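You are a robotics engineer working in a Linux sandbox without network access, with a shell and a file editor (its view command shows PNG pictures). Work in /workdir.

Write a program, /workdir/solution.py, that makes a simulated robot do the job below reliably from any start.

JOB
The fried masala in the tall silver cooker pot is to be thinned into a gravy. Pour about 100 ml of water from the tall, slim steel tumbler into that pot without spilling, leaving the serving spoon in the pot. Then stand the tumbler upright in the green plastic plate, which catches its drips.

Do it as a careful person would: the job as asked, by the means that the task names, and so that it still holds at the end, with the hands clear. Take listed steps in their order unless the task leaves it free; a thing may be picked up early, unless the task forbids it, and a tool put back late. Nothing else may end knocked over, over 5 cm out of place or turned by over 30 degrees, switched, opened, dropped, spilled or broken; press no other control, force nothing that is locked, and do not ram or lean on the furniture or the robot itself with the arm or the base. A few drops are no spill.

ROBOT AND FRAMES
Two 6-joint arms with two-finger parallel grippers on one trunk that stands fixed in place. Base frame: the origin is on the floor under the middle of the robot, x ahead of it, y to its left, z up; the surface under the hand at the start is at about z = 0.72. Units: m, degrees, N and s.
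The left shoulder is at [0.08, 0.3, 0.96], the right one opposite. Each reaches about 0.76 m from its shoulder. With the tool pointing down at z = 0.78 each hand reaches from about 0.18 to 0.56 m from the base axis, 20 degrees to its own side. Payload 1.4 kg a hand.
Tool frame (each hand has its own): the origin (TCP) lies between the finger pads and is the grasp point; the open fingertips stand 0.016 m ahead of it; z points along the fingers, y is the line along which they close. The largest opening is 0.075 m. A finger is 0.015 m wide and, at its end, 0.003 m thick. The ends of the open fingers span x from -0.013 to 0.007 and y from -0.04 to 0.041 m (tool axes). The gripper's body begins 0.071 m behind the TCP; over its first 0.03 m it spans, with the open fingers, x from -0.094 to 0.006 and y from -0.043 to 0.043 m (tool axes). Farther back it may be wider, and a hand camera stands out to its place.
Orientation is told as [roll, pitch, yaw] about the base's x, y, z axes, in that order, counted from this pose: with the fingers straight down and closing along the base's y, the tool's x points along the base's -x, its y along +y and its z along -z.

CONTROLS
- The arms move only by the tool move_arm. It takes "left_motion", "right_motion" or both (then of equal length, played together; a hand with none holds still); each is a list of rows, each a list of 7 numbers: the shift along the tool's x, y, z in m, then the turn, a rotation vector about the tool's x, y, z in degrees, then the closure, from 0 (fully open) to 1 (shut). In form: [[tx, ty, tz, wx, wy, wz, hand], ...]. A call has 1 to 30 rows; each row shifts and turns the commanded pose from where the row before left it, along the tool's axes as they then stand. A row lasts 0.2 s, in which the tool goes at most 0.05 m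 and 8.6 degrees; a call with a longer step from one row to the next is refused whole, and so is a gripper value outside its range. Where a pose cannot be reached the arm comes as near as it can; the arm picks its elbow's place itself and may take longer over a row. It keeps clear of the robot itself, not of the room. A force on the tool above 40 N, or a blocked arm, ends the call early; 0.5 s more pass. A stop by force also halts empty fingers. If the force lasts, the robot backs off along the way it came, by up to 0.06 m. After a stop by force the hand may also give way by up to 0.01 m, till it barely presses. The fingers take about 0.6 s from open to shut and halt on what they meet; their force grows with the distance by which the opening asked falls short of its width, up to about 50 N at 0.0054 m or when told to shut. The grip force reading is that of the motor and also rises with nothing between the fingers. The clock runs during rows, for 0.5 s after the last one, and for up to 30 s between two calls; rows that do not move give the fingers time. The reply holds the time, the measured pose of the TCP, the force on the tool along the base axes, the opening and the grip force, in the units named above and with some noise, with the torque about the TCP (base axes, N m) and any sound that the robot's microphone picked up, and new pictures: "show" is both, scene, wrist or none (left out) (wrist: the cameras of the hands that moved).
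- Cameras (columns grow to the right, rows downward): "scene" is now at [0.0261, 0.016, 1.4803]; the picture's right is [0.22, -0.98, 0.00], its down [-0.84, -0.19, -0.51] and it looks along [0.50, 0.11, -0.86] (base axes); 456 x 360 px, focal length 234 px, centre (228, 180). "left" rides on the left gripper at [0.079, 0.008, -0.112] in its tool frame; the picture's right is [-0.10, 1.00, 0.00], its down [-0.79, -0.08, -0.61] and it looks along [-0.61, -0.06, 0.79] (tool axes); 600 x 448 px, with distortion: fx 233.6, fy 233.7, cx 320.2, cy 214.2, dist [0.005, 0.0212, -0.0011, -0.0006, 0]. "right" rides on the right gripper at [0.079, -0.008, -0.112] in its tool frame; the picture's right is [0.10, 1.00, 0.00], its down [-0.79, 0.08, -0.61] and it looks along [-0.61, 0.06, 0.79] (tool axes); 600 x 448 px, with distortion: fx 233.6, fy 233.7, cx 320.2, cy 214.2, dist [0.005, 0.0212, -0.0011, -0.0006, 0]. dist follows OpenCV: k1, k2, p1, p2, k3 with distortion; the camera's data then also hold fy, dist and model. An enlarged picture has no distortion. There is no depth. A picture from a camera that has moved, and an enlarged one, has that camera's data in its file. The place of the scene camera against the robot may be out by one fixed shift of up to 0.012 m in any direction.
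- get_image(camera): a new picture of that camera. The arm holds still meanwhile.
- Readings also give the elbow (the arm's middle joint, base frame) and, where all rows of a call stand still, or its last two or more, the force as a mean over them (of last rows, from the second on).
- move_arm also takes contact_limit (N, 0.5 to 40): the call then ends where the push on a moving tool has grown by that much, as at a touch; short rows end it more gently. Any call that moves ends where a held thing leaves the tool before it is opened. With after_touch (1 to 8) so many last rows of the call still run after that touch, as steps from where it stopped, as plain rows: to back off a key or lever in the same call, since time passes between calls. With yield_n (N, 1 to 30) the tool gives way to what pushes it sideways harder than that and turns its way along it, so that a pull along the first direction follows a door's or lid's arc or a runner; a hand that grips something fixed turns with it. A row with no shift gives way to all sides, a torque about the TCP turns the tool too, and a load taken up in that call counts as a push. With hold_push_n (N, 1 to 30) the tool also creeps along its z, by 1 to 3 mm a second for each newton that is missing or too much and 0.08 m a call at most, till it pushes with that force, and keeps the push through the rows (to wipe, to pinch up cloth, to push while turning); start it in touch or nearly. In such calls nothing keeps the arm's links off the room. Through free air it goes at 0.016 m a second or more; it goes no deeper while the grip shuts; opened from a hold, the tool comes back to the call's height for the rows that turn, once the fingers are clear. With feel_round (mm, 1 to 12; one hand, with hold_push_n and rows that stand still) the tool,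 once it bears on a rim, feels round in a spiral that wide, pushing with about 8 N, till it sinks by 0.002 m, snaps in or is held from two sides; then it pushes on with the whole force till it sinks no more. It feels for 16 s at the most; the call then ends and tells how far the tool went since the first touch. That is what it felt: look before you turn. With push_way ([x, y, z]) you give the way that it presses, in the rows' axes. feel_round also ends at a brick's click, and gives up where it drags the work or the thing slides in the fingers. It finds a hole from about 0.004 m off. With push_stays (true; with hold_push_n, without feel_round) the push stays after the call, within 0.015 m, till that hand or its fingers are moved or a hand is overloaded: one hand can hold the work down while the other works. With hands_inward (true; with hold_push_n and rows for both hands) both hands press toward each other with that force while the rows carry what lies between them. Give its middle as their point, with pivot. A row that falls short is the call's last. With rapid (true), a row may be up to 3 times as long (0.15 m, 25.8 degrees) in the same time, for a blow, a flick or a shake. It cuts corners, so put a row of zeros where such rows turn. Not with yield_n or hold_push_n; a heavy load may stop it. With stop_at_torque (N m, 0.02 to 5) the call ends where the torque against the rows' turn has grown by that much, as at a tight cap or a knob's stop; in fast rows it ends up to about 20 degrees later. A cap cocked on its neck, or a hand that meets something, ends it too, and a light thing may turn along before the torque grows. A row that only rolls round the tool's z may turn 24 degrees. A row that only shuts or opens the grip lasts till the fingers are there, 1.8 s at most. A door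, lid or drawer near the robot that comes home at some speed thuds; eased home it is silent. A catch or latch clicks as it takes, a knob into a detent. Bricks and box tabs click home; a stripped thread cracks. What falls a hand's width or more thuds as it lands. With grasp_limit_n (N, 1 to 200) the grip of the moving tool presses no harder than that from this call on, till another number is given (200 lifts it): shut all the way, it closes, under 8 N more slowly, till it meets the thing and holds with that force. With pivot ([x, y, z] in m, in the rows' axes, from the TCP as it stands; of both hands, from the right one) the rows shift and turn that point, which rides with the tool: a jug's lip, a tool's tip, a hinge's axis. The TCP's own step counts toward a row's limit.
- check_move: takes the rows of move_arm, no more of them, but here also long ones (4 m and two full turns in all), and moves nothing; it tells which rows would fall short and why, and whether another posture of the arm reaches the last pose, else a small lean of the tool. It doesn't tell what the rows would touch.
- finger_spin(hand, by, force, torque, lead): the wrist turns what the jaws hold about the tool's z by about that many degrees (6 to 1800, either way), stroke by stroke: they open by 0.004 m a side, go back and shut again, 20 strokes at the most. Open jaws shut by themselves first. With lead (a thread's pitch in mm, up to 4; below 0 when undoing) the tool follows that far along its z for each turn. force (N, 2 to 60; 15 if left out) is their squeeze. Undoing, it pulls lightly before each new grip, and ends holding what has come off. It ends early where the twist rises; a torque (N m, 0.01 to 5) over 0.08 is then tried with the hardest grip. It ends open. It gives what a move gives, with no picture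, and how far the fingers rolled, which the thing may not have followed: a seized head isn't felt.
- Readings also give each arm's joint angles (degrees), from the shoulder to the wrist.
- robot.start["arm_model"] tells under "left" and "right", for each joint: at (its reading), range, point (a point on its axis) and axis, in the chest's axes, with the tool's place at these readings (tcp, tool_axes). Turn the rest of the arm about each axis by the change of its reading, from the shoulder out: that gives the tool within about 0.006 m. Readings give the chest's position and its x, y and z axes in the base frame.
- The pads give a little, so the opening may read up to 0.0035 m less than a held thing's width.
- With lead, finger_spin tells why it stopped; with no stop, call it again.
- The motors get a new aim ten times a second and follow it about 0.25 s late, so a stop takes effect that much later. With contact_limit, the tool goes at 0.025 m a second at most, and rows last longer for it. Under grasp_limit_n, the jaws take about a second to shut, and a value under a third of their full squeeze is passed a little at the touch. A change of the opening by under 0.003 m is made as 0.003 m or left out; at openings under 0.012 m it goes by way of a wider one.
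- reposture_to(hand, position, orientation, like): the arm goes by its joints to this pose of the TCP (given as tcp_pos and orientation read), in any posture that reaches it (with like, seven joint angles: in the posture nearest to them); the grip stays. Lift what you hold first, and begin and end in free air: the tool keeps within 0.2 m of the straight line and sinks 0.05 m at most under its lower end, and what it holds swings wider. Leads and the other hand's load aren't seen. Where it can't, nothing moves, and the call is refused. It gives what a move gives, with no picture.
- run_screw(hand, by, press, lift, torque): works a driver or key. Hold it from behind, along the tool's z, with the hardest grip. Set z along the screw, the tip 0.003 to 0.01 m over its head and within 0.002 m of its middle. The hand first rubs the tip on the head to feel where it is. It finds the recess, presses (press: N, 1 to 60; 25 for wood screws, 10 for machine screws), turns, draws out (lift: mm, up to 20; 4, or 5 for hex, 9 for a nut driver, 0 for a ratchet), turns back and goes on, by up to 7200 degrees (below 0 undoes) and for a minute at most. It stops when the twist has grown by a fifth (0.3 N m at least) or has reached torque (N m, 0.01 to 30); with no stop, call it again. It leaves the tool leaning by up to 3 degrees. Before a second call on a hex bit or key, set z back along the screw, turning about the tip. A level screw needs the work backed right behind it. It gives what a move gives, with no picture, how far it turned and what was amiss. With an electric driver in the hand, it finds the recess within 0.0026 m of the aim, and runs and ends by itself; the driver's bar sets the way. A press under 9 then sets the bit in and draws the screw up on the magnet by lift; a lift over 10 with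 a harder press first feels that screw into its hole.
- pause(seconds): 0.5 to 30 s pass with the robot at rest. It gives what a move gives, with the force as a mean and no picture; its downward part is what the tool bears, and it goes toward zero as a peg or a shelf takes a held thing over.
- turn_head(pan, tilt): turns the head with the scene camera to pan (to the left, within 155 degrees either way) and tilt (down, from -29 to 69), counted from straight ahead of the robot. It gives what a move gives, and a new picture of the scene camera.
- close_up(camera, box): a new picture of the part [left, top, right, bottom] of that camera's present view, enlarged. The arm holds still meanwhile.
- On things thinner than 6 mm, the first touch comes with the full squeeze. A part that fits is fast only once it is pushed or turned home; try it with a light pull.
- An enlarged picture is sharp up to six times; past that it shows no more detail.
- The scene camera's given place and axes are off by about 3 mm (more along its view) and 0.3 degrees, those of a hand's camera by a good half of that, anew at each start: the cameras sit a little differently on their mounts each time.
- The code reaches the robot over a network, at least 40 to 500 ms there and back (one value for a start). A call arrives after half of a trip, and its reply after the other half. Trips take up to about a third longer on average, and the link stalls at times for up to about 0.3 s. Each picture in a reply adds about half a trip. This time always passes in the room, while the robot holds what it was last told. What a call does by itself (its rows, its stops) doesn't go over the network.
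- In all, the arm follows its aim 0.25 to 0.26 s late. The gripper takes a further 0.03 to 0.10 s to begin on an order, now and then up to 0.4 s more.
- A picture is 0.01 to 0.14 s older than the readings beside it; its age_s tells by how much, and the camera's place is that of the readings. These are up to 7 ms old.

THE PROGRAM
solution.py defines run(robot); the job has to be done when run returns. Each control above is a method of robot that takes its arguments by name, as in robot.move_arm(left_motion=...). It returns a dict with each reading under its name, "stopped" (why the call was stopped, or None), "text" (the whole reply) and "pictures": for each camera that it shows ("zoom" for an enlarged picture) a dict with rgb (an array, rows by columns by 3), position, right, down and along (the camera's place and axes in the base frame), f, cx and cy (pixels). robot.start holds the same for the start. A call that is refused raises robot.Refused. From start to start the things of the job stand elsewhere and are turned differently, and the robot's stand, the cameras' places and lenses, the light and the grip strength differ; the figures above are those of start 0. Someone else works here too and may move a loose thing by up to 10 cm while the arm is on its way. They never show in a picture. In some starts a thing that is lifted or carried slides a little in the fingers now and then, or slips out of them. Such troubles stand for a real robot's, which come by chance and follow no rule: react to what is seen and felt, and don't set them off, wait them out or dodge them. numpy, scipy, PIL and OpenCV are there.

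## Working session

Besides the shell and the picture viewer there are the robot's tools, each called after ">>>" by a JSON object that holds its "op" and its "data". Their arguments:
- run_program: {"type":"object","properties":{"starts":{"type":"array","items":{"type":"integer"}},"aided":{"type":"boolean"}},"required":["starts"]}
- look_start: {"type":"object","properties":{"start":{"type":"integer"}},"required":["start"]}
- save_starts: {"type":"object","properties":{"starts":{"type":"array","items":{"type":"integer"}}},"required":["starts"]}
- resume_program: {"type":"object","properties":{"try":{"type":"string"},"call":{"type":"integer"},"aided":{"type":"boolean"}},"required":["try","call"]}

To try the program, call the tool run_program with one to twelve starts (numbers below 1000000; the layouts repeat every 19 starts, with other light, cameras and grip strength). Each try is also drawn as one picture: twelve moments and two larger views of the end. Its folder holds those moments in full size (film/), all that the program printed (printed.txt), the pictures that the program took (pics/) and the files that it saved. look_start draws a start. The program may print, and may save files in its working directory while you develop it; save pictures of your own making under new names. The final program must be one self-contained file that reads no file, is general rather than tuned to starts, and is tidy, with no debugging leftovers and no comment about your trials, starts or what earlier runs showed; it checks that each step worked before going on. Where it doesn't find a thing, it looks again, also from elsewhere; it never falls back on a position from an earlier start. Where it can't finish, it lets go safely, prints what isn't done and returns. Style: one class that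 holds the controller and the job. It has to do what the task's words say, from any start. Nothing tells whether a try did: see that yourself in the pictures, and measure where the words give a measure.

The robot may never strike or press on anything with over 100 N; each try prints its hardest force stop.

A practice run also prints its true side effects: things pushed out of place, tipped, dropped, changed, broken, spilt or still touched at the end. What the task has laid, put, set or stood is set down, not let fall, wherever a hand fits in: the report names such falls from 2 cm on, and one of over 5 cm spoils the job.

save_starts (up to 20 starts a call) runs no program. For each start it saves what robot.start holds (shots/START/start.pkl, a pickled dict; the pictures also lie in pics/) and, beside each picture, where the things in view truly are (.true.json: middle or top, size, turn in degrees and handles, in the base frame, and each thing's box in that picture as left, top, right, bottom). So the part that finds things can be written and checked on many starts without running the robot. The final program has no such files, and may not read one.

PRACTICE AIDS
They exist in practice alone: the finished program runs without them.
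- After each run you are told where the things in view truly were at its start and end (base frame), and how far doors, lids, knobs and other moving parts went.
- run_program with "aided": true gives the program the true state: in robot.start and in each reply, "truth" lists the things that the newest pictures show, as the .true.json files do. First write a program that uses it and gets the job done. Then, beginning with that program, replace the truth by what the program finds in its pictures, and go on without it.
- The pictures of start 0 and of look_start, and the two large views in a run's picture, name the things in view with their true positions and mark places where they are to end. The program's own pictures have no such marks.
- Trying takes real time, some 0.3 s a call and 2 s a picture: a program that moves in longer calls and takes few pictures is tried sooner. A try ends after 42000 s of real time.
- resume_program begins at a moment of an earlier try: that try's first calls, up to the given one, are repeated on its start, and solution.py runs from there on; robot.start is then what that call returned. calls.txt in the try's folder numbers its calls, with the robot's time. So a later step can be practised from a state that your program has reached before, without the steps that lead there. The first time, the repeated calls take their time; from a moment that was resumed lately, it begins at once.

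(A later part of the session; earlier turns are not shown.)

View /workdir/pics/a.png

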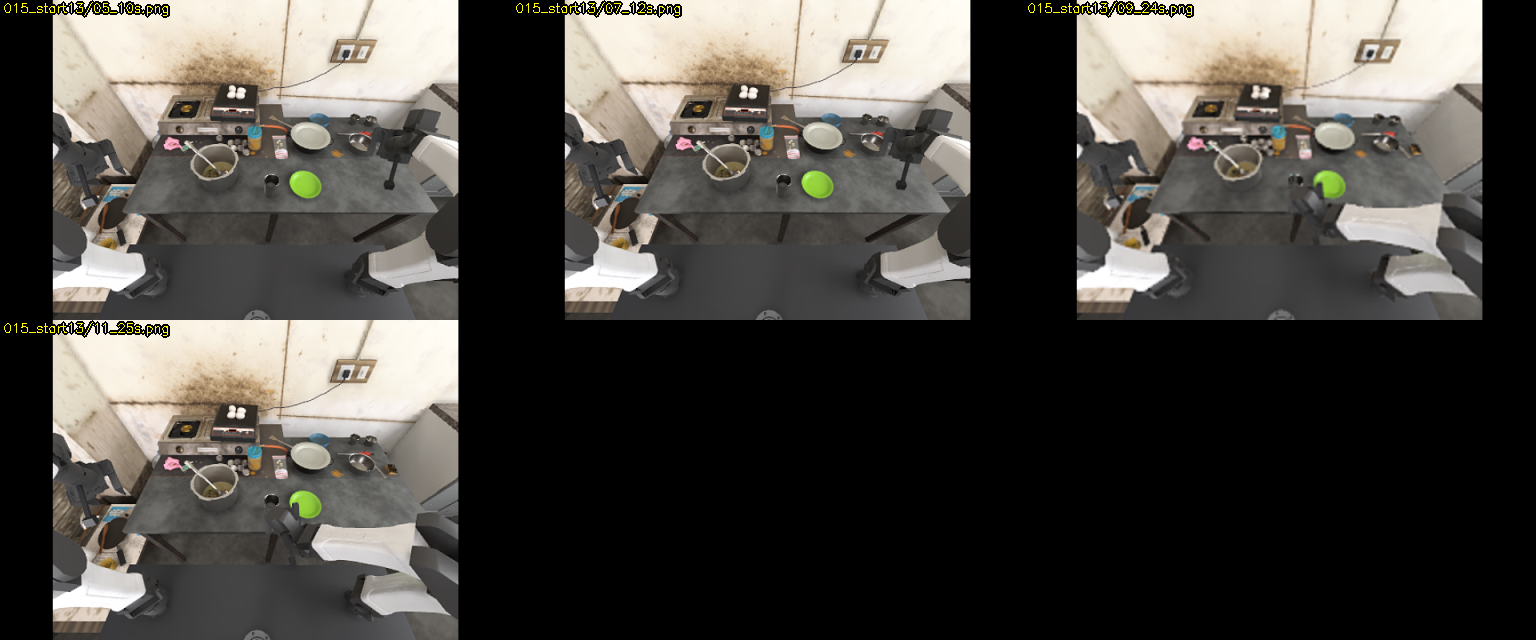

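```bash
cd /workdir; ls; wc -l src/*; cat build.sh; cat src/00_head.py src/10_motion.py
```

```text
build.sh
dev.py
devbase.py
e1.py
e2.py
e3.py
e4.py
e5.py
e6.py
kin.py
lib.py
mont.py
pics
runs
shots
solution.py
src
src_v1
start0
t1.py
t10.py
t11.py
t12.py
t13.py
t14.py
t15.py
t16.py
t2.py
t3.py
t4.py
t5.py
t6.py
t7.py
t8.py
t9.py
vis.py
   72 src/00_head.py
  189 src/10_motion.py
  202 src/20_vision.py
   70 src/25_gauge.py
   96 src/30_plan.py
  294 src/50_job.py
  923 total
#!/bin/sh
# build.sh dev [True]  |  build.sh final
cd /workdir
if [ "$1" = final ]; then (cat src/*.py; printf '\n\ndef run(robot):\n    GravyJob(robot).run()\n') | grep -v 'self\.last = ' > solution.py
else (cat src/*.py; echo "MODE = '${2:-real}'; PEEK = ${3:-False}"; cat dev.py) > solution.py; fi
python3 -c "import ast;ast.parse(open('/workdir/solution.py').read())"; wc -l solution.py
"""Pour about 100 ml from the steel tumbler into the cooker pot, then stand it in the plate.

The head camera finds pot, tumbler and plate. The right hand takes the tumbler from the side,
guided by its own camera, and pours in stages. Between the stages the left hand's camera looks
into the tumbler and measures the water that is left. Units: m, ml, N and degrees.
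"""
import itertools

import cv2
import numpy as np
from scipy import ndimage, optimize
from scipy.spatial.transform import Rotation

UP = np.array([0.0, 0.0, 1.0])


class GravyJob:
    WANTED_ML = 100.0

    # The things: heights above the floor and sizes.
    TABLE_Z = 0.72
    POT_RIM_Z, POT_RIM_R, POT_OUTER_R = 0.855, 0.1035, 0.113
    PLATE_RIM_Z, PLATE_FLOOR_Z, PLATE_R = 0.739, 0.724, 0.08
    HEIGHT, RIM_R, RIM_LINE_R = 0.128, 0.033, 0.0326
    OUTSIDE = ([0.0, 0.004, 0.012, 0.124, 0.128], [0.033, 0.0315, 0.0303, 0.028, 0.0265])
    INSIDE = ([0.0, 0.004, 0.012, 0.122], [0.0325, 0.0305, 0.02915, 0.0259])
    EMPTY_WEIGHT = 0.75

    # The head camera: pan and tilt of its views; middle and half size of the area searched.
    HEAD_VIEWS = ((0, 52), (14, 58), (-16, 50))
    WORK_AREA = ((0.56, 0.0), (0.26, 0.46))

    # The grip: how far under the rim and short of the axis, and the fingers' slope.
    GRIP_DEPTH, GRIP_SHORT, GRIP_SLOPE = 0.056, 0.004, 21.0
    # The hand's ways to and from a standing tumbler, as (back, up, slope) from the grip.
    APPROACH = ((0.115, 0.115, 44), (0.07, 0.01, GRIP_SLOPE), (0.0, 0.0, GRIP_SLOPE))
    RETREAT = ((0.03, 0.008, 26), (0.07, 0.03, 40), (0.075, 0.14, 45))
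    CARRY_Z, ASIDE = 0.965, np.array([0.45, -0.47, 0.99])

    # Pouring: tilts from upright, and about how much further than level with the lip water needs.
    GAUGE_TILT, MAX_TILT, CLING = 45.0, 87.0, 2.8
    GAUGE_DISTANCES = (0.21, 0.17, 0.25, 0.19)

    # The arms: joint stiffness (N m per degree), friction (as a lag in degrees), working ranges.
    JOINTS = [0, 1, 3, 4, 5, 6]
    STIFFNESS = np.radians([80.0, 80.0, 80.0, 10.0, 10.0, 10.0])
    FRICTION = np.array([0.15, 0.6, 0.3, 0.25, 0.2, 0.1])
    EASY_RANGE = np.array([[-120, 120], [-60, 100], [27, 168], [-82, 82], [12, 168], [-110, 110]])
    TOOL_DOWN = np.diag([-1.0, 1.0, -1.0])
    LEFT_CAMERA = np.array([0.079, 0.008, -0.112])

    def __init__(self, robot):
        self.robot = robot
        self.state = robot.start
        self.chest = np.array(robot.start["chest position"])
        self.model = robot.start["arm_model"]
        hands = ("left", "right")
        self.aim = {h: self.joints(h) for h in hands}
        self.sent = {h: self.forward(h, self.aim[h])[:2] for h in hands}
        self.heading = {h: np.zeros(6) for h in hands}
        self.trim = {h: np.zeros(6) for h in hands}
        self.closure = {h: 0.0 for h in hands}
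        self.load = {h: 0.0 for h in hands}
        self.first_pose = {h: self.pose(h) for h in hands}
        self.view = None
        self.seen_at = {}
        self.station = self.plan = None
        self.shift, self.skew = np.zeros(2), np.eye(3)
        self.held = None
        self.table_z = self.TABLE_Z
        self.full = self.left = None

    # ------------------------------------------------------------------ geometry

    @staticmethod
    def turn(axis, degrees):
        return cv2.Rodrigues(np.asarray(axis, float) * np.radians(degrees))[0]

    @staticmethod
    def unit(v):
        return v / np.linalg.norm(v, axis=-1, keepdims=True)

    @staticmethod
    def level(azimuth):
        return np.array([np.cos(np.radians(azimuth)), np.sin(np.radians(azimuth)), 0.0])

    @staticmethod
    def angle(a, b):
        return np.degrees(np.arctan2(np.linalg.norm(np.cross(a, b)), np.dot(a, b)))

    def sideways(self, azimuth, slope):
        """Tool axes with the fingers along an azimuth, sloping down and closing on the level."""
        return self.turn(UP, azimuth) @ self.turn([0, 1, 0], slope - 90) @ self.TOOL_DOWN

    def bearing(self, point):
        """Azimuth of a point as seen from the right arm's base."""
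        dx, dy = (np.asarray(point)[:2] - self.chest[:2] - self.model["right"]["point"][0][:2])
        return np.degrees(np.arctan2(dy, dx))

    # ---------------------------------------------------------------- kinematics

    def joints(self, hand):
        return np.array(self.state[hand + "_joint angles"], float)[self.JOINTS]

    def pose(self, hand):
        angles = Rotation.from_euler("xyz", self.state[hand + "_orientation"], degrees=True)
        return np.array(self.state[hand + "_tcp_pos"]), angles.as_matrix() @ self.TOOL_DOWN

    def forward(self, hand, q):
        """TCP, tool axes and Jacobian at these joint angles."""
        arm = self.model[hand]
        rot, shift, points, axes = np.eye(3), self.chest.copy(), [], []
        for j, value in zip(self.JOINTS, q):
            point, axis = np.array(arm["point"][j]), self.unit(np.array(arm["axis"][j]))
            points.append(rot @ point + shift)
            axes.append(rot @ axis)
            rot = rot @ self.turn(axis, value - arm["at"][j])
            shift = points[-1] - rot @ point
        tcp = rot @ arm["tcp"] + shift
        u, _, v = np.linalg.svd(rot @ np.transpose(arm["tool_axes"]))
        axes = np.array(axes)
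        return tcp, u @ v, np.vstack([np.cross(axes, tcp - np.array(points)).T, axes.T])

    def inverse(self, hand, pos, axes, seed=None, slack=0.0):
        """Joint angles for a pose inside the working ranges (widened by slack), or None."""
        low, high = self.EASY_RANGE[:, 0] - slack, self.EASY_RANGE[:, 1] + slack
        q = np.clip(self.aim[hand] if seed is None else seed, low, high)
        weight = np.array([1, 1, 1, 0.2, 0.2, 0.2])
        for _ in range(25):
            tcp, now, jacobian = self.forward(hand, q)
            miss = weight * np.r_[pos - tcp, Rotation.from_matrix(axes @ now.T).as_rotvec()]
            if np.linalg.norm(miss) < 1e-4:
                return q
            jacobian = jacobian * weight[:, None]
            step = np.linalg.solve(jacobian.T @ jacobian + 1e-5 * np.eye(6), jacobian.T @ miss)
            q = np.clip(q + np.degrees(step * min(1.0, 0.4 / np.abs(step).max())), low, high)
        return None

    def reachable(self, hand, poses):
        q = None
        for pos, axes in poses:
            q = self.inverse(hand, pos, axes, q)
            if q is None:
                return False
        return True

    # -------------------------------------------------------------------- motion

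    def call(self, name, **arguments):
        reply = getattr(self.robot, name)(**arguments)
        if "right_tcp_pos" in reply:
            self.state = reply
        return reply

    def command(self, hand, q):
        """The pose to ask for so that the soft joints come to rest at q."""
        sag = self.load[hand] * self.forward(hand, q)[2][2] / self.STIFFNESS
        lead = sag + self.FRICTION * self.heading[hand] + self.trim[hand]
        return self.forward(hand, q + lead)[:2]

    def rows(self, hand, path):
        rows = []
        for q in path:
            self.heading[hand] = np.clip(self.heading[hand] + (q - self.aim[hand]) / 0.2, -1, 1)
            self.aim[hand] = q
            (old, old_axes), (new, new_axes) = self.sent[hand], self.command(hand, q)
            spin = Rotation.from_matrix(old_axes.T @ new_axes).as_rotvec(degrees=True)
            parts = 1 + int(max(np.linalg.norm(new - old) / 0.048, np.linalg.norm(spin) / 8.3))
            for k in range(parts):
                frame = old_axes @ self.turn(spin, k / parts)
                step = np.r_[frame.T @ (new - old), spin] / parts
                rows.append([*map(float, step), self.closure[hand]])
            self.sent[hand] = new, new_axes
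        return rows

    def play(self, paths, **options):
        """Run joint paths; False if the robot ended the motion early."""
        rows = {hand: self.rows(hand, path) for hand, path in paths.items()}
        count = max(map(len, rows.values()))
        for hand, some in rows.items():
            some += [[0.0] * 6 + [self.closure[hand]]] * (count - len(some))
        for first in range(0, count, 30):
            motions = {hand + "_motion": some[first:first + 30] for hand, some in rows.items()}
            reply = self.call("move_arm", **motions, **options)
            if reply["stopped"] or "out of reach" in reply["text"]:
                for hand in paths:
                    self.aim[hand], self.trim[hand] = self.joints(hand), np.zeros(6)
                    self.heading[hand] = np.zeros(6)
                    self.sent[hand] = self.command(hand, self.aim[hand])
                return False
        return True

    def paced(self, hand, keys, speed, spin):
        """Resample a joint path into rows of 0.2 s that start and end gently."""
        keys = np.array([self.aim[hand], *keys])
        poses = [self.forward(hand, q) for q in keys]
        spans = [max(np.linalg.norm(b[0] - a[0]) / speed,
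                     np.degrees(Rotation.from_matrix(b[1] @ a[1].T).magnitude()) / spin, 1e-6)
                 for a, b in zip(poses, poses[1:])]
        clock = np.r_[0, np.cumsum(spans)]
        count = max(2, int(np.ceil(clock[-1] / 0.2 * 1.4)))
        pace = np.minimum(1, np.minimum(np.arange(count) + 0.5, count - 0.5 - np.arange(count))
                          / (0.28 * count))
        times = clock[-1] * np.cumsum(pace) / pace.sum()
        return list(np.transpose([np.interp(times, clock, column) for column in keys.T]))

    def arc(self, hand, q):
        """The path that takes an empty hand joint by joint to these joint angles."""
        if q is None:
            raise RuntimeError(f"a pose is out of the {hand} arm's reach")
        return self.paced(hand, np.linspace(self.aim[hand], q, 12)[1:], 0.2, 35.0)

    def swing(self, **goals):
        if not self.play({hand: self.arc(hand, q) for hand, q in goals.items()}):
            raise RuntimeError("an arm was stopped on its way")

    def glide(self, poses, speed=0.12, spin=25.0, left=None):
        """Move the right TCP on straight lines through poses, and the left arm to joint angles."""
        hand = "right"
        q, keys = self.aim[hand], []
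        pos, axes = self.forward(hand, q)[:2]
        for goal, goal_axes in poses:
            swing = Rotation.from_matrix(goal_axes @ axes.T).as_rotvec(degrees=True)
            count = 1 + int(max(np.linalg.norm(goal - pos) / 0.02, np.linalg.norm(swing) / 6))
            for t in np.arange(1, count + 1) / count:
                found = self.inverse(hand, pos + t * (goal - pos), self.turn(swing, t) @ axes, q, 6)
                if found is not None:
                    q = found
                    keys.append(q)
            if found is None:
                raise RuntimeError(f"a pose is out of the {hand} arm's reach")
            pos, axes = goal, goal_axes
        paths = {hand: self.paced(hand, keys, speed, spin)}
        if left is not None:
            paths["left"] = self.arc("left", left)
        if not self.play(paths):
            raise RuntimeError("an arm was stopped on its way")

    def settle(self, hand, tolerance=0.002, rounds=2):
        """Trim the command until the readings agree with the aim."""
        for _ in range(rounds):
            miss = self.aim[hand] - self.joints(hand)
            offset = self.forward(hand, self.aim[hand])[2] @ np.radians(miss)
            if np.linalg.norm(offset * [1, 1, 1, 0.2, 0.2, 0.2]) < tolerance:
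                break
            off = np.abs(miss) > 0.12
            self.trim[hand] += np.where(off, np.clip(miss, -2, 2), 0)
            self.heading[hand] = np.where(off, np.sign(miss), self.heading[hand])
            self.play({hand: [self.aim[hand]] * 2})

    def set_load(self, weight):
        """Let the right arm's command take up or give off a weight without moving."""
        path = []
        for self.load["right"] in np.linspace(self.load["right"], weight, 4)[1:]:
            path += self.rows("right", [self.aim["right"]])
        self.call("move_arm", right_motion=path)

    def set_fingers(self, hand, closure, **options):
        self.closure[hand] = closure
        self.play({hand: [self.aim[hand]] * 4}, **options)
```

```bash
cd /workdir; cat src/20_vision.py src/25_gauge.py
```

```text
    # ------------------------------------------------------------------ pictures

    @staticmethod
    def project(picture, points):
        offset = np.asarray(points) - picture["position"]
        depth = np.maximum(offset @ picture["along"], 1e-4)
        x, y = offset @ picture["right"] / depth, offset @ picture["down"] / depth
        if picture.get("dist") is not None:
            k1, k2, p1, p2, k3 = picture["dist"]
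            r2 = x * x + y * y
            gain = 1 + r2 * (k1 + r2 * (k2 + r2 * k3))
            x, y = (x * gain + 2 * p1 * x * y + p2 * (r2 + 2 * x * x),
                    y * gain + 2 * p2 * x * y + p1 * (r2 + 2 * y * y))
        return np.stack([picture["cx"] + picture["f"] * x,
                         picture["cy"] + (picture.get("fy") or picture["f"]) * y], axis=-1)

    @staticmethod
    def sample(image, pixels):
        """The image's values at these pixels; not a number outside it."""
        places = [pixels[..., 1] - 0.5, pixels[..., 0] - 0.5]
        return ndimage.map_coordinates(image, places, order=1, mode="constant", cval=np.nan)

    @staticmethod
    def brightness(picture, blur):
        gray = picture["rgb"].astype(np.float32).mean(axis=2)
        return np.log(ndimage.gaussian_filter(gray, blur) + 12)

    @staticmethod
    def greenness(picture):
        """1 where the picture is clearly greener than its middling colour, else 0."""
        rgb = ndimage.gaussian_filter(picture["rgb"].astype(np.float32), (0.7, 0.7, 0))
        red, green, blue = np.moveaxis(rgb, 2, 0)
        index = (green - np.maximum(red, blue)) / (green + 30)
        return np.clip((index - np.percentile(index, 30) - 0.1) / 0.08, 0, 1)

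    @staticmethod
    def edges(image, blurs):
        """For each blur, arrows across the sharp edges toward their bright side; shading is left out."""
        image = np.sqrt(image.astype(np.float32) + 30)
        fine, coarse = (np.array(np.gradient(ndimage.gaussian_filter(image, s))[::-1]) for s in (0.7, 3.5))
        strength = np.hypot(*fine) + 1e-6
        sharp = np.maximum(strength - 1.6 * np.maximum((fine * coarse).sum(axis=0), 0) / strength, 0)
        arrows = fine / strength * sharp ** 2 / (sharp ** 2 + (0.08 + 2 * np.median(sharp)) ** 2)
        return {blur: ndimage.gaussian_filter(arrows, (0, blur, blur)) * np.hypot(blur, 1) for blur in blurs}

    def contrast(self, picture, arrows, points, outside):
        """How clear an edge runs along an outline: about 1 if brighter outside, -1 if inside."""
        pixels = self.project(picture, points)
        outward = self.unit(self.project(picture, outside) - pixels)
        return np.nan_to_num(sum(self.sample(arrows[k], pixels) * outward[..., k] for k in (0, 1)))

    @staticmethod
    def evolve(score, spread, scales):
        """The parameters, about zero, with the best score; coarse scales first."""
        random = np.random.default_rng(0)
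        guesses, jitter = np.zeros((1, len(spread))), np.array(spread)
        for scale in scales:
            def worth(some):
                return score(some, scale) - 0.004 * ((some / spread) ** 2).sum(axis=1)
            pool = [guesses] + [random.choice(guesses, 2000) + random.normal(size=(2000, len(spread)))
                                * jitter * share for share in (1.2, 1.2, 1, 1, 1, 0.7, 0.7, 0.4)]
            scores = np.concatenate([worth(some) for some in pool])
            keep = np.argsort(-scores)[:150]
            guesses, scores, jitter = np.vstack(pool)[keep], scores[keep], jitter * 0.2
            for _ in range(40):
                a, b, c = random.choice(guesses, (3, len(guesses)))
                trials = np.where(random.random((len(a), 1)) < 0.5, a, guesses)
                trials = trials + random.uniform(0.1, 0.7, (len(a), 1)) * (b - c)
                trial_scores = worth(trials)
                better = trial_scores > scores
                guesses[better], scores[better] = trials[better], trial_scores[better]
        return guesses[scores.argmax()], scores.max()

    def zoom(self, camera, point, radius):
        """An enlarged picture that just holds a ball of this radius."""
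        view = self.view
        if camera != "scene":
            view = self.robot.start["pictures"][camera]
            (pos, axes), (first_pos, first_axes) = self.pose(camera), self.first_pose[camera]
            point = first_pos + first_axes @ axes.T @ (point - pos)
        size = np.array(view["rgb"].shape[1::-1])
        span = view["f"] * radius / ((point - view["position"]) @ view["along"])
        half = size * np.clip(span / size[1], 1 / 12, 0.5)
        middle = np.clip(self.project(view, point), half, size - half)
        box = [round(float(v)) for v in (*(middle - half), *(middle + half))]
        return self.call("close_up", camera=camera, box=box)["pictures"]["zoom"]

    # ------------------------------------------------ finding with the head camera

    def rings(self, picture, image, middles, height, radii):
        """The image along level circles about each of these middles."""
        ring = np.array([self.level(a) for a in np.arange(48) * 7.5])
        middles = np.c_[middles, np.full(len(middles), height)][:, None]
        return [self.sample(image, self.project(picture, middles + r * ring)) for r in radii]

    def pot_score(self, picture, middles, close):
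        """How much of the pot's thin bright rim shows about each middle."""
        radii = self.POT_RIM_R + np.array([-0.0115, 0, 0.0145])
        inner, rim, outer = self.rings(picture, self.brightness(picture, 0.7), middles,
                                       self.POT_RIM_Z, radii)
        return np.nan_to_num(np.clip((rim - np.maximum(inner, outer)) / 0.3, 0, 1)).mean(axis=1)

    def plate_score(self, picture, middles, close):
        """How much of the plate's green edge shows about each middle."""
        inner, outer = self.rings(picture, self.greenness(picture), middles, self.PLATE_RIM_Z,
                                  self.PLATE_R + np.array([-0.004, 0.004]))
        return np.nan_to_num(inner - outer).mean(axis=1)

    def tumbler_score(self, picture, middles, close):
        """How much a dark mouth in a thin bright rim shows about each middle."""
        radii = (0.0275, 0.032, 0.0365) if close else (0.024, 0.0315, 0.038)
        inner, rim, outer = self.rings(picture, self.brightness(picture, 0.6 * close), middles,
                                       self.TABLE_Z + self.HEIGHT, radii)
        if close:
            score = np.clip((rim - np.maximum(inner, outer)) / 0.5, 0, 1)
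        else:
            score = (2 * np.clip((rim - inner) / 0.6, 0, 1) + np.clip((outer - inner) / 0.4, -0.5, 1)
                     + np.clip((rim - outer) / 0.15, 0, 1)) / 4
        return np.nan_to_num(score).mean(axis=1)

    @staticmethod
    def best_places(score, middle, reach, step, count=1):
        """The best separate peaks of a score over a patch of the table, with their scores."""
        spans = [m + np.arange(-r, r + step / 2, step) for m, r in zip(middle, reach)]
        places = np.stack(np.meshgrid(*spans), axis=-1).reshape(-1, 2)
        scores, peaks = score(places), []
        for _ in range(count):
            top = scores.max()
            near = np.linalg.norm(places - places[scores.argmax()], axis=1) < 0.02
            weights = near * np.clip(scores - top + 0.04, 0, None)
            peaks.append((weights @ places / weights.sum(), top))
            scores[near] = -1
        return peaks

    def looks(self, name):
        """How to tell a thing: its score, height, radius, search step and least score."""
        return {"pot": (self.pot_score, self.POT_RIM_Z, self.POT_OUTER_R, 0.005, 0.45),
                "plate": (self.plate_score, self.PLATE_RIM_Z, self.PLATE_R, 0.005, 0.4),
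                "tumbler": (self.tumbler_score, self.TABLE_Z + self.HEIGHT, self.RIM_R, 0.003, 0.33)}[name]

    def inspect(self, name, place, leniency=1.0):
        """A thing's middle in a close view of this place, or None."""
        score, height, radius, step, least = self.looks(name)
        close = self.zoom("scene", np.r_[place, height], 1.3 * radius + 0.02)
        (place, worth), = self.best_places(lambda m: score(close, m, True), place,
                                           (2.5 * step,) * 2, step / 5)
        self.last = worth
        return place if worth * leniency > least else None

    def search(self, name, middle, reach):
        """A thing's middle on this patch of the table, or None."""
        score, height, radius, step, _ = self.looks(name)
        wide = self.zoom("scene", np.r_[middle, height], reach[0] + radius)
        for guess, _ in self.best_places(lambda m: score(wide, m, False), middle, reach, step, 4):
            place = self.inspect(name, guess)
            if place is not None:
                return place
        return None

    # ---------------------------------------- the tumbler in the right hand's camera

    def outline(self, eye, mouths, axes):
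        """The tumbler's outline seen from the side, as points and points just outside them."""
        mouths, axes = mouths[:, None], axes[:, None]
        above = ((eye - mouths) * axes).sum(axis=-1, keepdims=True)
        toward = eye - mouths - above * axes
        distance = np.linalg.norm(toward, axis=-1)
        toward, beside = self.unit(toward), np.cross(axes, self.unit(toward))
        wall, arc = np.linspace(0.003, self.HEIGHT - 0.006, 24), np.linspace(-0.9, 0.9, 14)
        depth = np.r_[wall, wall, 0 * arc, 0 * arc + self.HEIGHT]
        share = np.r_[0 * wall + 1, 0 * wall - 1, arc, arc]
        radius = np.interp(depth, *self.OUTSIDE)
        angle = (share * np.arccos(np.minimum(radius / distance, 1)))[..., None]
        near = np.where((above > 0) & (depth[:, None] == 0), -1, 1)
        outward = near * np.cos(angle) * toward + np.sin(angle) * beside
        points = mouths - depth[:, None] * axes + radius[:, None] * outward
        lengthwise = np.r_[0 * wall, 0 * wall, 0 * arc + 1, 0 * arc - 1][:, None]
        away = np.where(lengthwise == 0, outward, lengthwise * axes + np.sin(angle) * beside * 0.5)
        return points, points + 0.001 * away, depth

    def fit_outline(self, mouth, frame, spread):
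        """The tumbler's mouth and axis as the right camera has them, or None.

        The spread tells how far off the guess may be: along the frame's axes, then in degrees
        about its level ones.
        """
        picture = self.zoom("right", mouth - 0.06 * frame[:, 2], 0.088 + 1.5 * spread[2])
        edges = self.edges(picture["rgb"].mean(axis=2), (4.0, 1.8, 0.8))

        def places(guesses):
            axes = Rotation.from_rotvec(guesses[:, 3:] @ frame.T[:2], degrees=True).apply(frame[:, 2])
            return mouth + guesses[:, :3] @ frame.T + self.GRIP_DEPTH * (axes - frame[:, 2]), axes

        def score(guesses, blur):
            points, outside, depth = self.outline(picture["position"], *places(guesses))
            edge = self.contrast(picture, edges[blur], points, outside)
            return np.maximum(edge, np.where(depth < 0.02, 0, -0.8) * edge).mean(axis=1)

        best, worth = self.evolve(score, np.array(spread), edges)
        self.last = picture, best, worth, [value[0] for value in places(best[None])]
        return [value[0] for value in places(best[None])] if worth > 0.25 else None

    # ------------------------------------------ the water in the left hand's camera

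    def water_ml(self, depth, slope):
        """The water under a surface that meets the axis at this depth and has this slope."""
        depths = np.linspace(0, self.INSIDE[0][-1], 500)
        radii = np.interp(depths, *self.INSIDE)
        edge = np.clip((depth - depths) / slope / radii, -1, 1)
        areas = radii ** 2 * (np.arccos(edge) - edge * np.sqrt(1 - edge ** 2))
        return 1e6 * areas.mean() * depths[-1]

    def kept_ml(self, tilt):
        """The most that the tumbler holds at this tilt."""
        slope = np.tan(np.radians(tilt))
        return self.water_ml(min(d + r * slope for d, r in zip(*self.INSIDE)), slope)

    def tilt_keeping(self, ml):
        tilts = np.arange(89.5, 10, -0.5)
        return float(np.interp(ml, [self.kept_ml(t) for t in tilts], tilts))

    def fit_rim(self, picture, mouth, frame, spread):
        """The middle of the mouth, from the bright line round its dark inside, and the score."""
        ring = np.array([self.level(a) for a in np.arange(72) * 5.0]) @ frame.T
        scales = (0.0016, 0.0007) if spread > 0.005 else (0.0007, 0.0004)
        pixel = np.linalg.norm(mouth - picture["position"]) / picture["f"]
        images = {scale: self.brightness(picture, 0.4 * scale / pixel) for scale in scales}

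        def score(guesses, scale):
            middles = mouth + (guesses * [1, 1, 1.3] @ frame.T)[:, None]
            dark, inner, rim, outer = (
                self.sample(images[scale], self.project(picture, middles + r * ring))
                for r in self.RIM_LINE_R + np.array([-0.0045, -scale, 0, scale]))
            parts = np.tanh((rim - dark) / 0.5) + np.tanh((rim - inner) / 0.25) + np.tanh((rim - outer) / 0.25)
            return np.nan_to_num(parts).mean(axis=1) / 3

        best, worth = self.evolve(score, np.full(3, spread), scales)
        return mouth + frame @ (best * [1, 1, 1.3]), worth

    def waterline(self, depth, slope):
        """The water's edge in the tumbler's axes, as points and points just outside them."""
        ring = np.array([self.level(a)[:2] for a in np.arange(72) * 5.0])
        depths, floor = depth[:, None], self.INSIDE[0][-1]
        for _ in range(3):
            radii = np.interp(depths, *self.INSIDE)
            depths = depth[:, None] - radii * (ring @ slope)
        on_floor = np.maximum(depths - floor, 0)[..., None]
        flat = radii[..., None] * ring + on_floor * slope / (slope @ slope)
        outward = np.where(on_floor > 0, -self.unit(slope), ring)
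        heights = -np.minimum(depths, floor)[..., None]
        return [np.concatenate([flat + gap * outward, heights], axis=-1) for gap in (0, 0.001)]

    def fit_water(self, picture, mouth, frame):
        """The water in the tumbler, from its sharp bluish patch on the dark steel, and the score."""
        edges = self.edges(picture["rgb"][..., 2], (2.5, 0.8))
        slope = -frame[2, :2] / frame[2, 2]

        def depth(guesses):
            return np.clip(0.085 + guesses[:, 0], 0.025, 0.13)

        def edge(guesses):
            frames = frame @ Rotation.from_rotvec(guesses[:, 1:] @ np.eye(3)[:2]).as_matrix()
            return [mouth + points @ frames.transpose(0, 2, 1)
                    for points in self.waterline(depth(guesses), slope)]

        def score(guesses, blur):
            return -self.contrast(picture, edges[blur], *edge(guesses)).mean(axis=1)

        best, worth = self.evolve(score, np.array([0.025, 0.06, 0.06]), edges)
        self.last = best, edge(best[None])[0], depth(best[None])[0], slope
        return self.water_ml(depth(best[None])[0], np.linalg.norm(slope)), worth
```

```bash
cd /workdir; cat src/30_plan.py src/50_job.py
```

```text
    # ------------------------------------------------------------------ planning

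    def hand_points(self):
        """Corners of the open gripper, its wrist and its camera, in tool axes."""
        boxes = [((-0.013, 0.007), 0.042, (0.016, 0.0)), ((-0.035, 0.008), 0.05, (-0.03, -0.03)),
                 ((-0.07, 0.01), 0.06, (-0.06, -0.071)), ((-0.094, 0.006), 0.05, (-0.071, -0.1)),
                 ((-0.09, 0.0), 0.04, (-0.15, -0.22)), ((0.065, 0.095), 0.016, (-0.1, -0.13))]
        return np.array([(x, s * y, z) for xs, y, zs in boxes for x in xs for s in (-1, 0, 1)
                         for z in zs])

    def tumbler_points(self):
        """Points on the tumbler's wall, from the middle of its mouth, with z along its axis."""
        return np.array([self.RIM_R * self.level(a) - depth * UP for a in range(0, 360, 30)
                         for depth in np.linspace(0, self.HEIGHT, 9)])

    def place(self, name):
        """Where a thing was last seen, as the right hand has it."""
        return self.seen_at[name] + self.shift

    def clearance(self, pos, axes):
        """Least distance from the hand to the pot and the plate."""
        points = pos + self.hand_points() @ axes.T
        things = ((self.place("pot"), self.POT_OUTER_R, self.POT_RIM_Z),
                  (self.place("plate"), self.PLATE_R, self.PLATE_RIM_Z))
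        return min(np.maximum(np.linalg.norm(points[:, :2] - middle, axis=1) - radius,
                              points[:, 2] - top).min() for middle, radius, top in things)

    def way(self, mouth, azimuth, steps):
        """The TCP's poses beside a standing tumbler, for steps of (back, up, slope)."""
        return [(mouth + (up - self.GRIP_DEPTH) * UP - (back + self.GRIP_SHORT) * self.level(azimuth),
                 self.sideways(azimuth, slope) @ self.skew.T) for back, up, slope in steps]

    def side_azimuth(self, mouth, steps):
        """The azimuth from which the hand takes these steps best."""
        best = None
        for swing in (0, -12, 12, -25, 25, -40, 40, -55, 55):
            azimuth = self.bearing(mouth) + swing
            poses = self.way(mouth, azimuth, steps)
            worth = min(0.03, *(self.clearance(*pose) for pose in poses)) - abs(swing) * 1e-4
            if (best is None or worth > best[0]) and self.reachable("right", poses):
                best = worth, azimuth
        if best is None:
            raise RuntimeError("the right arm cannot reach that place from the side")
        return best[1]

    def holding(self, frame, mouth):
        """The TCP's pose that gives the held tumbler these axes and this middle of its mouth."""
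        mouth_in_tool, frame_in_tool = self.held
        axes = frame @ frame_in_tool.T
        return mouth - axes @ mouth_in_tool, axes

    def tilted(self, plan, tilt):
        """The TCP's pose with the tumbler tilted, its lip over the pot and all clear of the rim."""
        pot = self.place("pot")
        spout = self.turn(UP, plan["azimuth"]) @ self.turn([1, 0, 0], -tilt)
        frame = spout @ self.turn(UP, plan["twist"])
        back = np.interp(tilt, [0, self.GAUGE_TILT, 58], [plan["back"] + 0.08, plan["back"], 0])
        lip = np.r_[pot, 0.0] + plan["offset"] - back * self.level(self.bearing(pot))
        mouth = lip - self.RIM_R * spout[:, 1]
        pos, axes = self.holding(frame, mouth)
        points = np.vstack([mouth + self.tumbler_points() @ frame.T,
                            pos + self.hand_points() @ axes.T])
        beyond = np.linalg.norm(points[:, :2] - pot, axis=1) - self.POT_OUTER_R - 0.012
        rise = self.POT_RIM_Z + 0.02 - (points[:, 2] + 1.5 * np.maximum(beyond, 0)).min()
        return pos + rise * UP, axes

    def plan_pour(self):
        """A way to pour that both arms reach, at best with the whole tumbler over the pot.

        The lip is put on the near side and past the middle, where the water misses the spoon.
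        The twist about the tumbler's axis keeps the lower finger out of the trickle.
        """
        bearing = self.bearing(self.place("pot"))
        tilts = (self.MAX_TILT, 75, 66, 58, 52, self.GAUGE_TILT, 30, 15, 0)
        for near, past, twist in ((0.025, 0.03, 15), (0.032, 0.028, 12), (0.04, 0.024, 10), (0.05, 0.018, 8),
                                  (0.057, 0.012, 4), (0.064, 0.004, 0), (0.07, 0.0, 0)):
            offset = past * self.level(bearing + 90) - near * self.level(bearing)
            for back, swing in itertools.product((0.0, 0.02, 0.04), (5, 14, -4, 22)):
                plan = {"azimuth": bearing + swing, "twist": twist, "back": back, "offset": offset}
                if (self.reachable("right", (self.tilted(plan, t) for t in tilts))
                        and any(self.watch_joints(plan, self.tilted(plan, self.GAUGE_TILT), distance)
                                is not None for distance in self.GAUGE_DISTANCES)):
                    return plan
        raise RuntimeError("the pot is out of the arms' reach")

    def watch_joints(self, plan, pose, distance):
        """Left arm angles with its camera on the tumbler's axis and its fingers aside, or None."""
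        mouth, frame = self.in_hand(pose)
        for droop in (20, 30, 10, 0):
            sight = self.unit(np.array([-0.33, np.tan(np.radians(droop)), 1.0]))
            axes = Rotation.align_vectors([-frame[:, 2], -self.level(plan["azimuth"])],
                                          [sight, [1, 0, 0]], weights=[np.inf, 1])[0].as_matrix()
            q = self.inverse("left", mouth + distance * frame[:, 2] - axes @ self.LEFT_CAMERA, axes)
            if q is not None:
                return q
        return None

    # ------------------------------------------------------------ looking around

    def parked(self, hand):
        """Joint angles that leave the head camera a clear view of the table."""
        if hand == "left":
            return self.inverse(hand, np.array([0.33, 0.5, 1.02]), self.sideways(35, 60))
        return self.inverse(hand, self.ASIDE, self.sideways(self.bearing(self.ASIDE), 45))

    def park(self):
        poses = {hand: self.pose(hand) for hand in self.aim}
        self.swing(**{hand: self.inverse(hand, pos + 0.07 * UP, axes, slack=6)
                      for hand, (pos, axes) in poses.items()})
        self.swing(**{hand: self.parked(hand) for hand in poses})
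        self.turn_head(*self.HEAD_VIEWS[0])

    def turn_head(self, pan, tilt):
        self.view = self.call("turn_head", pan=pan, tilt=tilt)["pictures"]["scene"]

    def find(self, name, near=None):
        """Note where a thing is: sought near a place first, then all over the table in each view."""
        place = None if near is None else self.search(name, near, (0.125, 0.125))
        for view in self.HEAD_VIEWS:
            if place is None:
                self.turn_head(*view)
                place = self.search(name, *self.WORK_AREA)
        if place is None:
            raise RuntimeError(f"the {name} was not found")
        self.seen_at[name] = place

    def still_there(self, name):
        """Whether a thing, which the arm may partly hide, shows where it was last seen."""
        place = self.inspect(name, self.seen_at[name], leniency=1.7)
        return place is not None and np.linalg.norm(place - self.seen_at[name]) < 0.007

    def arrive(self, name, go):
        """Go to a thing; if it does not show there, take the arm aside and look for it again."""
        for _ in range(4):
            go()
            if self.still_there(name):
                return
            before = self.seen_at[name]
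            self.carry_aside()
            self.find(name, before)
            if np.linalg.norm(self.seen_at[name] - before) < 0.007:
                return go()
        raise RuntimeError(f"the {name} does not stay in one place")

    # -------------------------------------------------------- taking the tumbler

    def gripping(self):
        return self.closure["right"] > 0 and 0.048 < self.state["right_gripper_width"] < 0.069

    def in_hand(self, pose=None):
        """The held tumbler's mouth and axes, now or with the TCP at this pose."""
        pos, axes = pose or self.pose("right")
        return pos + axes @ self.held[0], axes @ self.held[1]

    def sight_standing(self, spread, level=False):
        """Correct the station by the right camera; the upright tumbler shows the hand's skew."""
        (mouth, azimuth), (pos, axes) = self.station, self.pose("right")
        to_seen = axes @ self.skew.T @ axes.T
        seen = self.fit_outline(pos + to_seen @ (mouth - pos), to_seen @ self.turn(UP, azimuth), spread)
        if seen is None:
            raise RuntimeError("the hand's camera does not show the tumbler where it was")
        if level:
            self.skew = Rotation.align_vectors([axes.T @ UP], [axes.T @ seen[1]])[0].as_matrix()
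        middle = pos + axes @ self.skew @ axes.T @ (seen[0] - self.GRIP_DEPTH * seen[1] - pos)
        self.station = middle + self.GRIP_DEPTH * UP, azimuth

    def sight_held(self):
        """Check that the tumbler is still held, and measure how it now sits in the fingers."""
        if not self.gripping():
            raise RuntimeError("the tumbler is no longer in the fingers")
        (mouth, frame), (pos, axes) = self.held, self.pose("right")
        axes = axes @ self.skew.T
        seen = self.fit_outline(pos + axes @ mouth, axes @ frame, (0.002, 0.0015, 0.008, 0.7, 2.5))
        if seen is not None:
            lean = Rotation.align_vectors([axes.T @ seen[1]], [frame[:, 2]])[0].as_matrix()
            self.held = axes.T @ (seen[0] - pos), lean @ frame

    def reach_tumbler(self):
        """Bring the open fingers round the tumbler, looking at it anew before each step."""
        self.shift, self.skew = np.zeros(2), np.eye(3)
        for name in ("pot", "plate", "tumbler"):
            self.find(name)
        mouth = np.r_[self.place("tumbler"), self.TABLE_Z + self.HEIGHT]
        self.station = mouth, self.side_azimuth(mouth, self.APPROACH)
        self.swing(right=self.inverse("right", *self.way(*self.station, self.APPROACH)[0], slack=6))
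        self.sight_standing((0.013, 0.013, 0.01, 3.0, 3.0), level=True)
        self.glide(self.way(*self.station, self.APPROACH[1:2]))
        self.sight_standing((0.01, 0.01, 0.008, 3.0, 3.0), level=True)
        place = self.search("tumbler", self.station[0][:2], (0.03, 0.03))
        self.seen_at["tumbler"] = self.seen_at["tumbler"] if place is None else place
        for back, spread in ((0.048, (0.004, 0.005, 0.003, 1.5, 1.5)), (0.022, (0.002, 0.003, 0.002, 1.0, 1.0)),
                             (0.0, (0.0015, 0.002, 0.0015, 1.0, 1.0))):
            self.glide(self.way(*self.station, [(back, 0, self.GRIP_SLOPE)]), speed=0.04)
            self.settle("right")
            self.sight_standing(spread, level=back > 0.03)

    def grasp(self):
        self.reach_tumbler()
        self.set_fingers("right", 1.0, grasp_limit_n=40)
        if not self.gripping():
            raise RuntimeError("the fingers did not close on the tumbler")
        (mouth, azimuth), (pos, axes) = self.station, self.pose("right")
        self.held = axes.T @ (mouth - pos), axes.T @ self.turn(UP, azimuth)
        self.table_z = mouth[2] - self.HEIGHT
        if np.linalg.norm(mouth[:2] - self.seen_at["tumbler"]) < 0.03:
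            self.shift = mouth[:2] - self.seen_at["tumbler"]
        self.set_load(self.weight())
        self.glide([(pos + 0.03 * UP, axes)], speed=0.04)
        self.sight_held()
        self.glide([(np.r_[pos[:2], self.CARRY_Z], axes)])

    def take_tumbler(self):
        for tries_left in (3, 2, 1, 0):
            try:
                return self.grasp()
            except RuntimeError:
                self.let_go()
                if not tries_left:
                    raise

    # ------------------------------------------------------------------- pouring

    def weight(self):
        return self.EMPTY_WEIGHT + 0.0098 * (150 if self.left is None else self.left)

    def tilt(self):
        return self.angle(self.in_hand()[1][:, 2], UP)

    def tilt_to(self, goal, spin=25.0):
        now = self.tilt()
        tilts = np.linspace(now, goal, 2 + int(abs(goal - now) / 8))[1:]
        self.glide([self.tilted(self.plan, t) for t in tilts], spin=spin)

    def carry_to_pot(self):
        """Bring the tumbler over the pot, at its gauging tilt."""
        self.plan = self.plan_pour()
        self.glide([self.tilted(self.plan, min(self.tilt(), self.GAUGE_TILT))])
        self.tilt_to(self.GAUGE_TILT)

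    def watch(self, distance):
        """Bring the left camera this far from the tumbler's mouth; False if it cannot get there."""
        self.closure["left"] = 1.0
        q = self.watch_joints(self.plan, self.pose("right"), distance)
        if q is not None:
            self.swing(left=q)
        return q is not None

    def gauge(self, expected=None):
        """The water in the tumbler; an unclear or unexpected reading is taken again."""
        readings = []
        for distance in self.GAUGE_DISTANCES:
            if not self.watch(distance):
                continue
            mouth, frame = self.in_hand()
            mouth = self.fit_rim(self.zoom("left", mouth, 0.075), mouth, frame, 0.013)[0]
            picture = self.zoom("left", mouth, 0.043)
            mouth, rim_worth = self.fit_rim(picture, mouth, frame, 0.002)
            ml, water_worth = self.fit_water(picture, mouth, frame)
            if rim_worth > 0.35 and water_worth > 0.3:
                if water_worth > 0.4 and expected is not None and abs(ml - expected) < 10:
                    return ml
                agreeing = [other for other in readings if abs(other - ml) < 6]
                if agreeing:
                    return float(np.mean(agreeing + [ml]))
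                readings.append(ml)
        raise RuntimeError("the water in the tumbler cannot be measured")

    def tip(self, goal):
        """Tilt slowly to this angle, let the water run and tilt back; gives the angle reached."""
        self.tilt_to(self.tilt_keeping(self.left), spin=15.0)
        self.tilt_to(goal, spin=5.0)
        short = goal - self.tilt()
        if short > 0.4:
            self.tilt_to(goal + short, spin=5.0)
        self.call("pause", seconds=1.5 if short > 0.4 else 2.5)
        reached = self.tilt()
        self.tilt_to(self.GAUGE_TILT)
        return reached

    def pour(self):
        """Pour a little short of the amount, measure what is left, and top up if need be."""
        self.arrive("pot", self.carry_to_pot)
        self.full = self.left = self.gauge()
        cling, aim = self.CLING, self.WANTED_ML - 2
        for _ in range(4):
            self.sight_held()
            if not self.still_there("pot"):
                self.swing(left=self.parked("left"))
                self.arrive("pot", self.carry_to_pot)
            wanted = self.full - aim
            reached = self.tip(min(self.tilt_keeping(wanted) + cling, self.MAX_TILT))
            before, self.left = self.left, self.gauge(wanted)
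            self.load["right"] = self.weight()
            if self.full - self.left > self.WANTED_ML - 8:
                break
            cling = reached - self.tilt_keeping(self.left) if before - self.left > 3 else cling + 1.5
        if abs(self.full - self.left - self.WANTED_ML) > 15:
            raise RuntimeError(f"{self.full - self.left:.0f} ml were poured")

    # ------------------------------------------------------ setting the tumbler down

    def carry(self, poses):
        """Raise the tumbler upright clear of the pot and carry it on; the left arm makes way."""
        (pos, axes), frame = self.pose("right"), self.in_hand()[1]
        upright = Rotation.align_vectors([UP], [frame[:, 2]])[0].as_matrix() @ axes
        back = 0.06 * self.level(self.bearing(pos)) if self.tilt() > 20 else 0.0
        brisk = self.left is not None and self.left < 80
        self.glide([(np.r_[pos[:2], self.CARRY_Z + 0.01] - back, upright), *poses],
                   speed=0.18 if brisk else 0.12, spin=35 if brisk else 25, left=self.parked("left"))

    def carry_aside(self):
        frame = self.turn(UP, self.bearing(self.ASIDE))
        self.carry([self.holding(frame, self.ASIDE + self.GRIP_DEPTH * UP)])

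    def carry_to(self, place, floor_z):
        """Bring the tumbler high above a place, then down near it."""
        mouth = np.r_[place, floor_z + self.HEIGHT]
        self.station = mouth, self.side_azimuth(mouth, self.APPROACH[-1:] + self.RETREAT)
        pos, axes = self.holding(self.turn(UP, self.station[1]), mouth)
        self.carry([(np.r_[pos[:2], self.CARRY_Z], axes), (pos + 0.035 * UP, axes)])
        self.sight_held()

    def carry_to_plate(self):
        self.carry_to(self.place("plate"), self.table_z + self.PLATE_FLOOR_Z - self.TABLE_Z)

    def lower(self):
        """Lower the tumbler at the station until the hand no longer follows its aim."""
        pos, axes = self.holding(self.turn(UP, self.station[1]), self.station[0])
        miss = self.pose("right")[0] - self.forward("right", self.aim["right"])[0]
        for depth in np.arange(0.011, 0.04, 0.005):
            self.glide([(pos - depth * UP - miss, axes)], speed=0.03)
            if self.pose("right")[0][2] > pos[2] - depth + 0.007:
                return
        raise RuntimeError("the tumbler did not touch down")

    def release(self):
        """Open the right hand, draw it back from the station and park it."""
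        self.aim["right"], self.heading["right"] = self.joints("right"), np.zeros(6)
        self.set_load(0.0)
        self.set_fingers("right", 0.0)
        pos = self.pose("right")[0]
        if pos[2] < 0.88:
            mouth, azimuth = self.station
            back = (mouth - pos) @ self.level(azimuth) - self.GRIP_SHORT
            if back < 0.02:
                mouth = pos + self.GRIP_DEPTH * UP + self.GRIP_SHORT * self.level(azimuth)
            steps = [step for step in self.RETREAT if step[0] > min(back, 0.06)]
            self.glide(self.way(mouth, azimuth, steps), speed=0.09)
        self.swing(right=self.parked("right"))

    def let_go(self):
        """Set down at the station what the right hand holds, and take the hand away."""
        if self.gripping() and self.in_hand()[0][2] > self.station[0][2] + 0.008:
            self.carry_to(self.station[0][:2], self.station[0][2] - self.HEIGHT)
            self.lower()
        self.release()

    def stand_in_plate(self):
        for _ in range(3):
            if not self.gripping():
                self.take_tumbler()
            self.arrive("plate", self.carry_to_plate)
            self.lower()
            self.release()
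            self.find("plate", self.seen_at["plate"])
            self.find("tumbler", self.seen_at["plate"])
            if np.linalg.norm(self.seen_at["tumbler"] - self.seen_at["plate"]) < 0.028:
                return
        raise RuntimeError("it was not seen standing in the plate")

    # ------------------------------------------------------------------- the job

    def attempt(self, what, *steps):
        try:
            for step in steps:
                step()
        except (RuntimeError, self.robot.Refused) as trouble:
            print(f"Not done: {what} ({trouble}).")
            return False
        return True

    def run(self):
        if not self.attempt("the whole job", self.park, self.take_tumbler):
            return
        if self.attempt("pouring about 100 ml into the pot", self.pour):
            print(f"Poured {self.full - self.left:.0f} ml into the pot.")
        if self.attempt("standing the tumbler in the plate", self.stand_in_plate):
            print("The tumbler stands in the plate.")
        else:
            self.attempt("putting the tumbler down", self.let_go)
```

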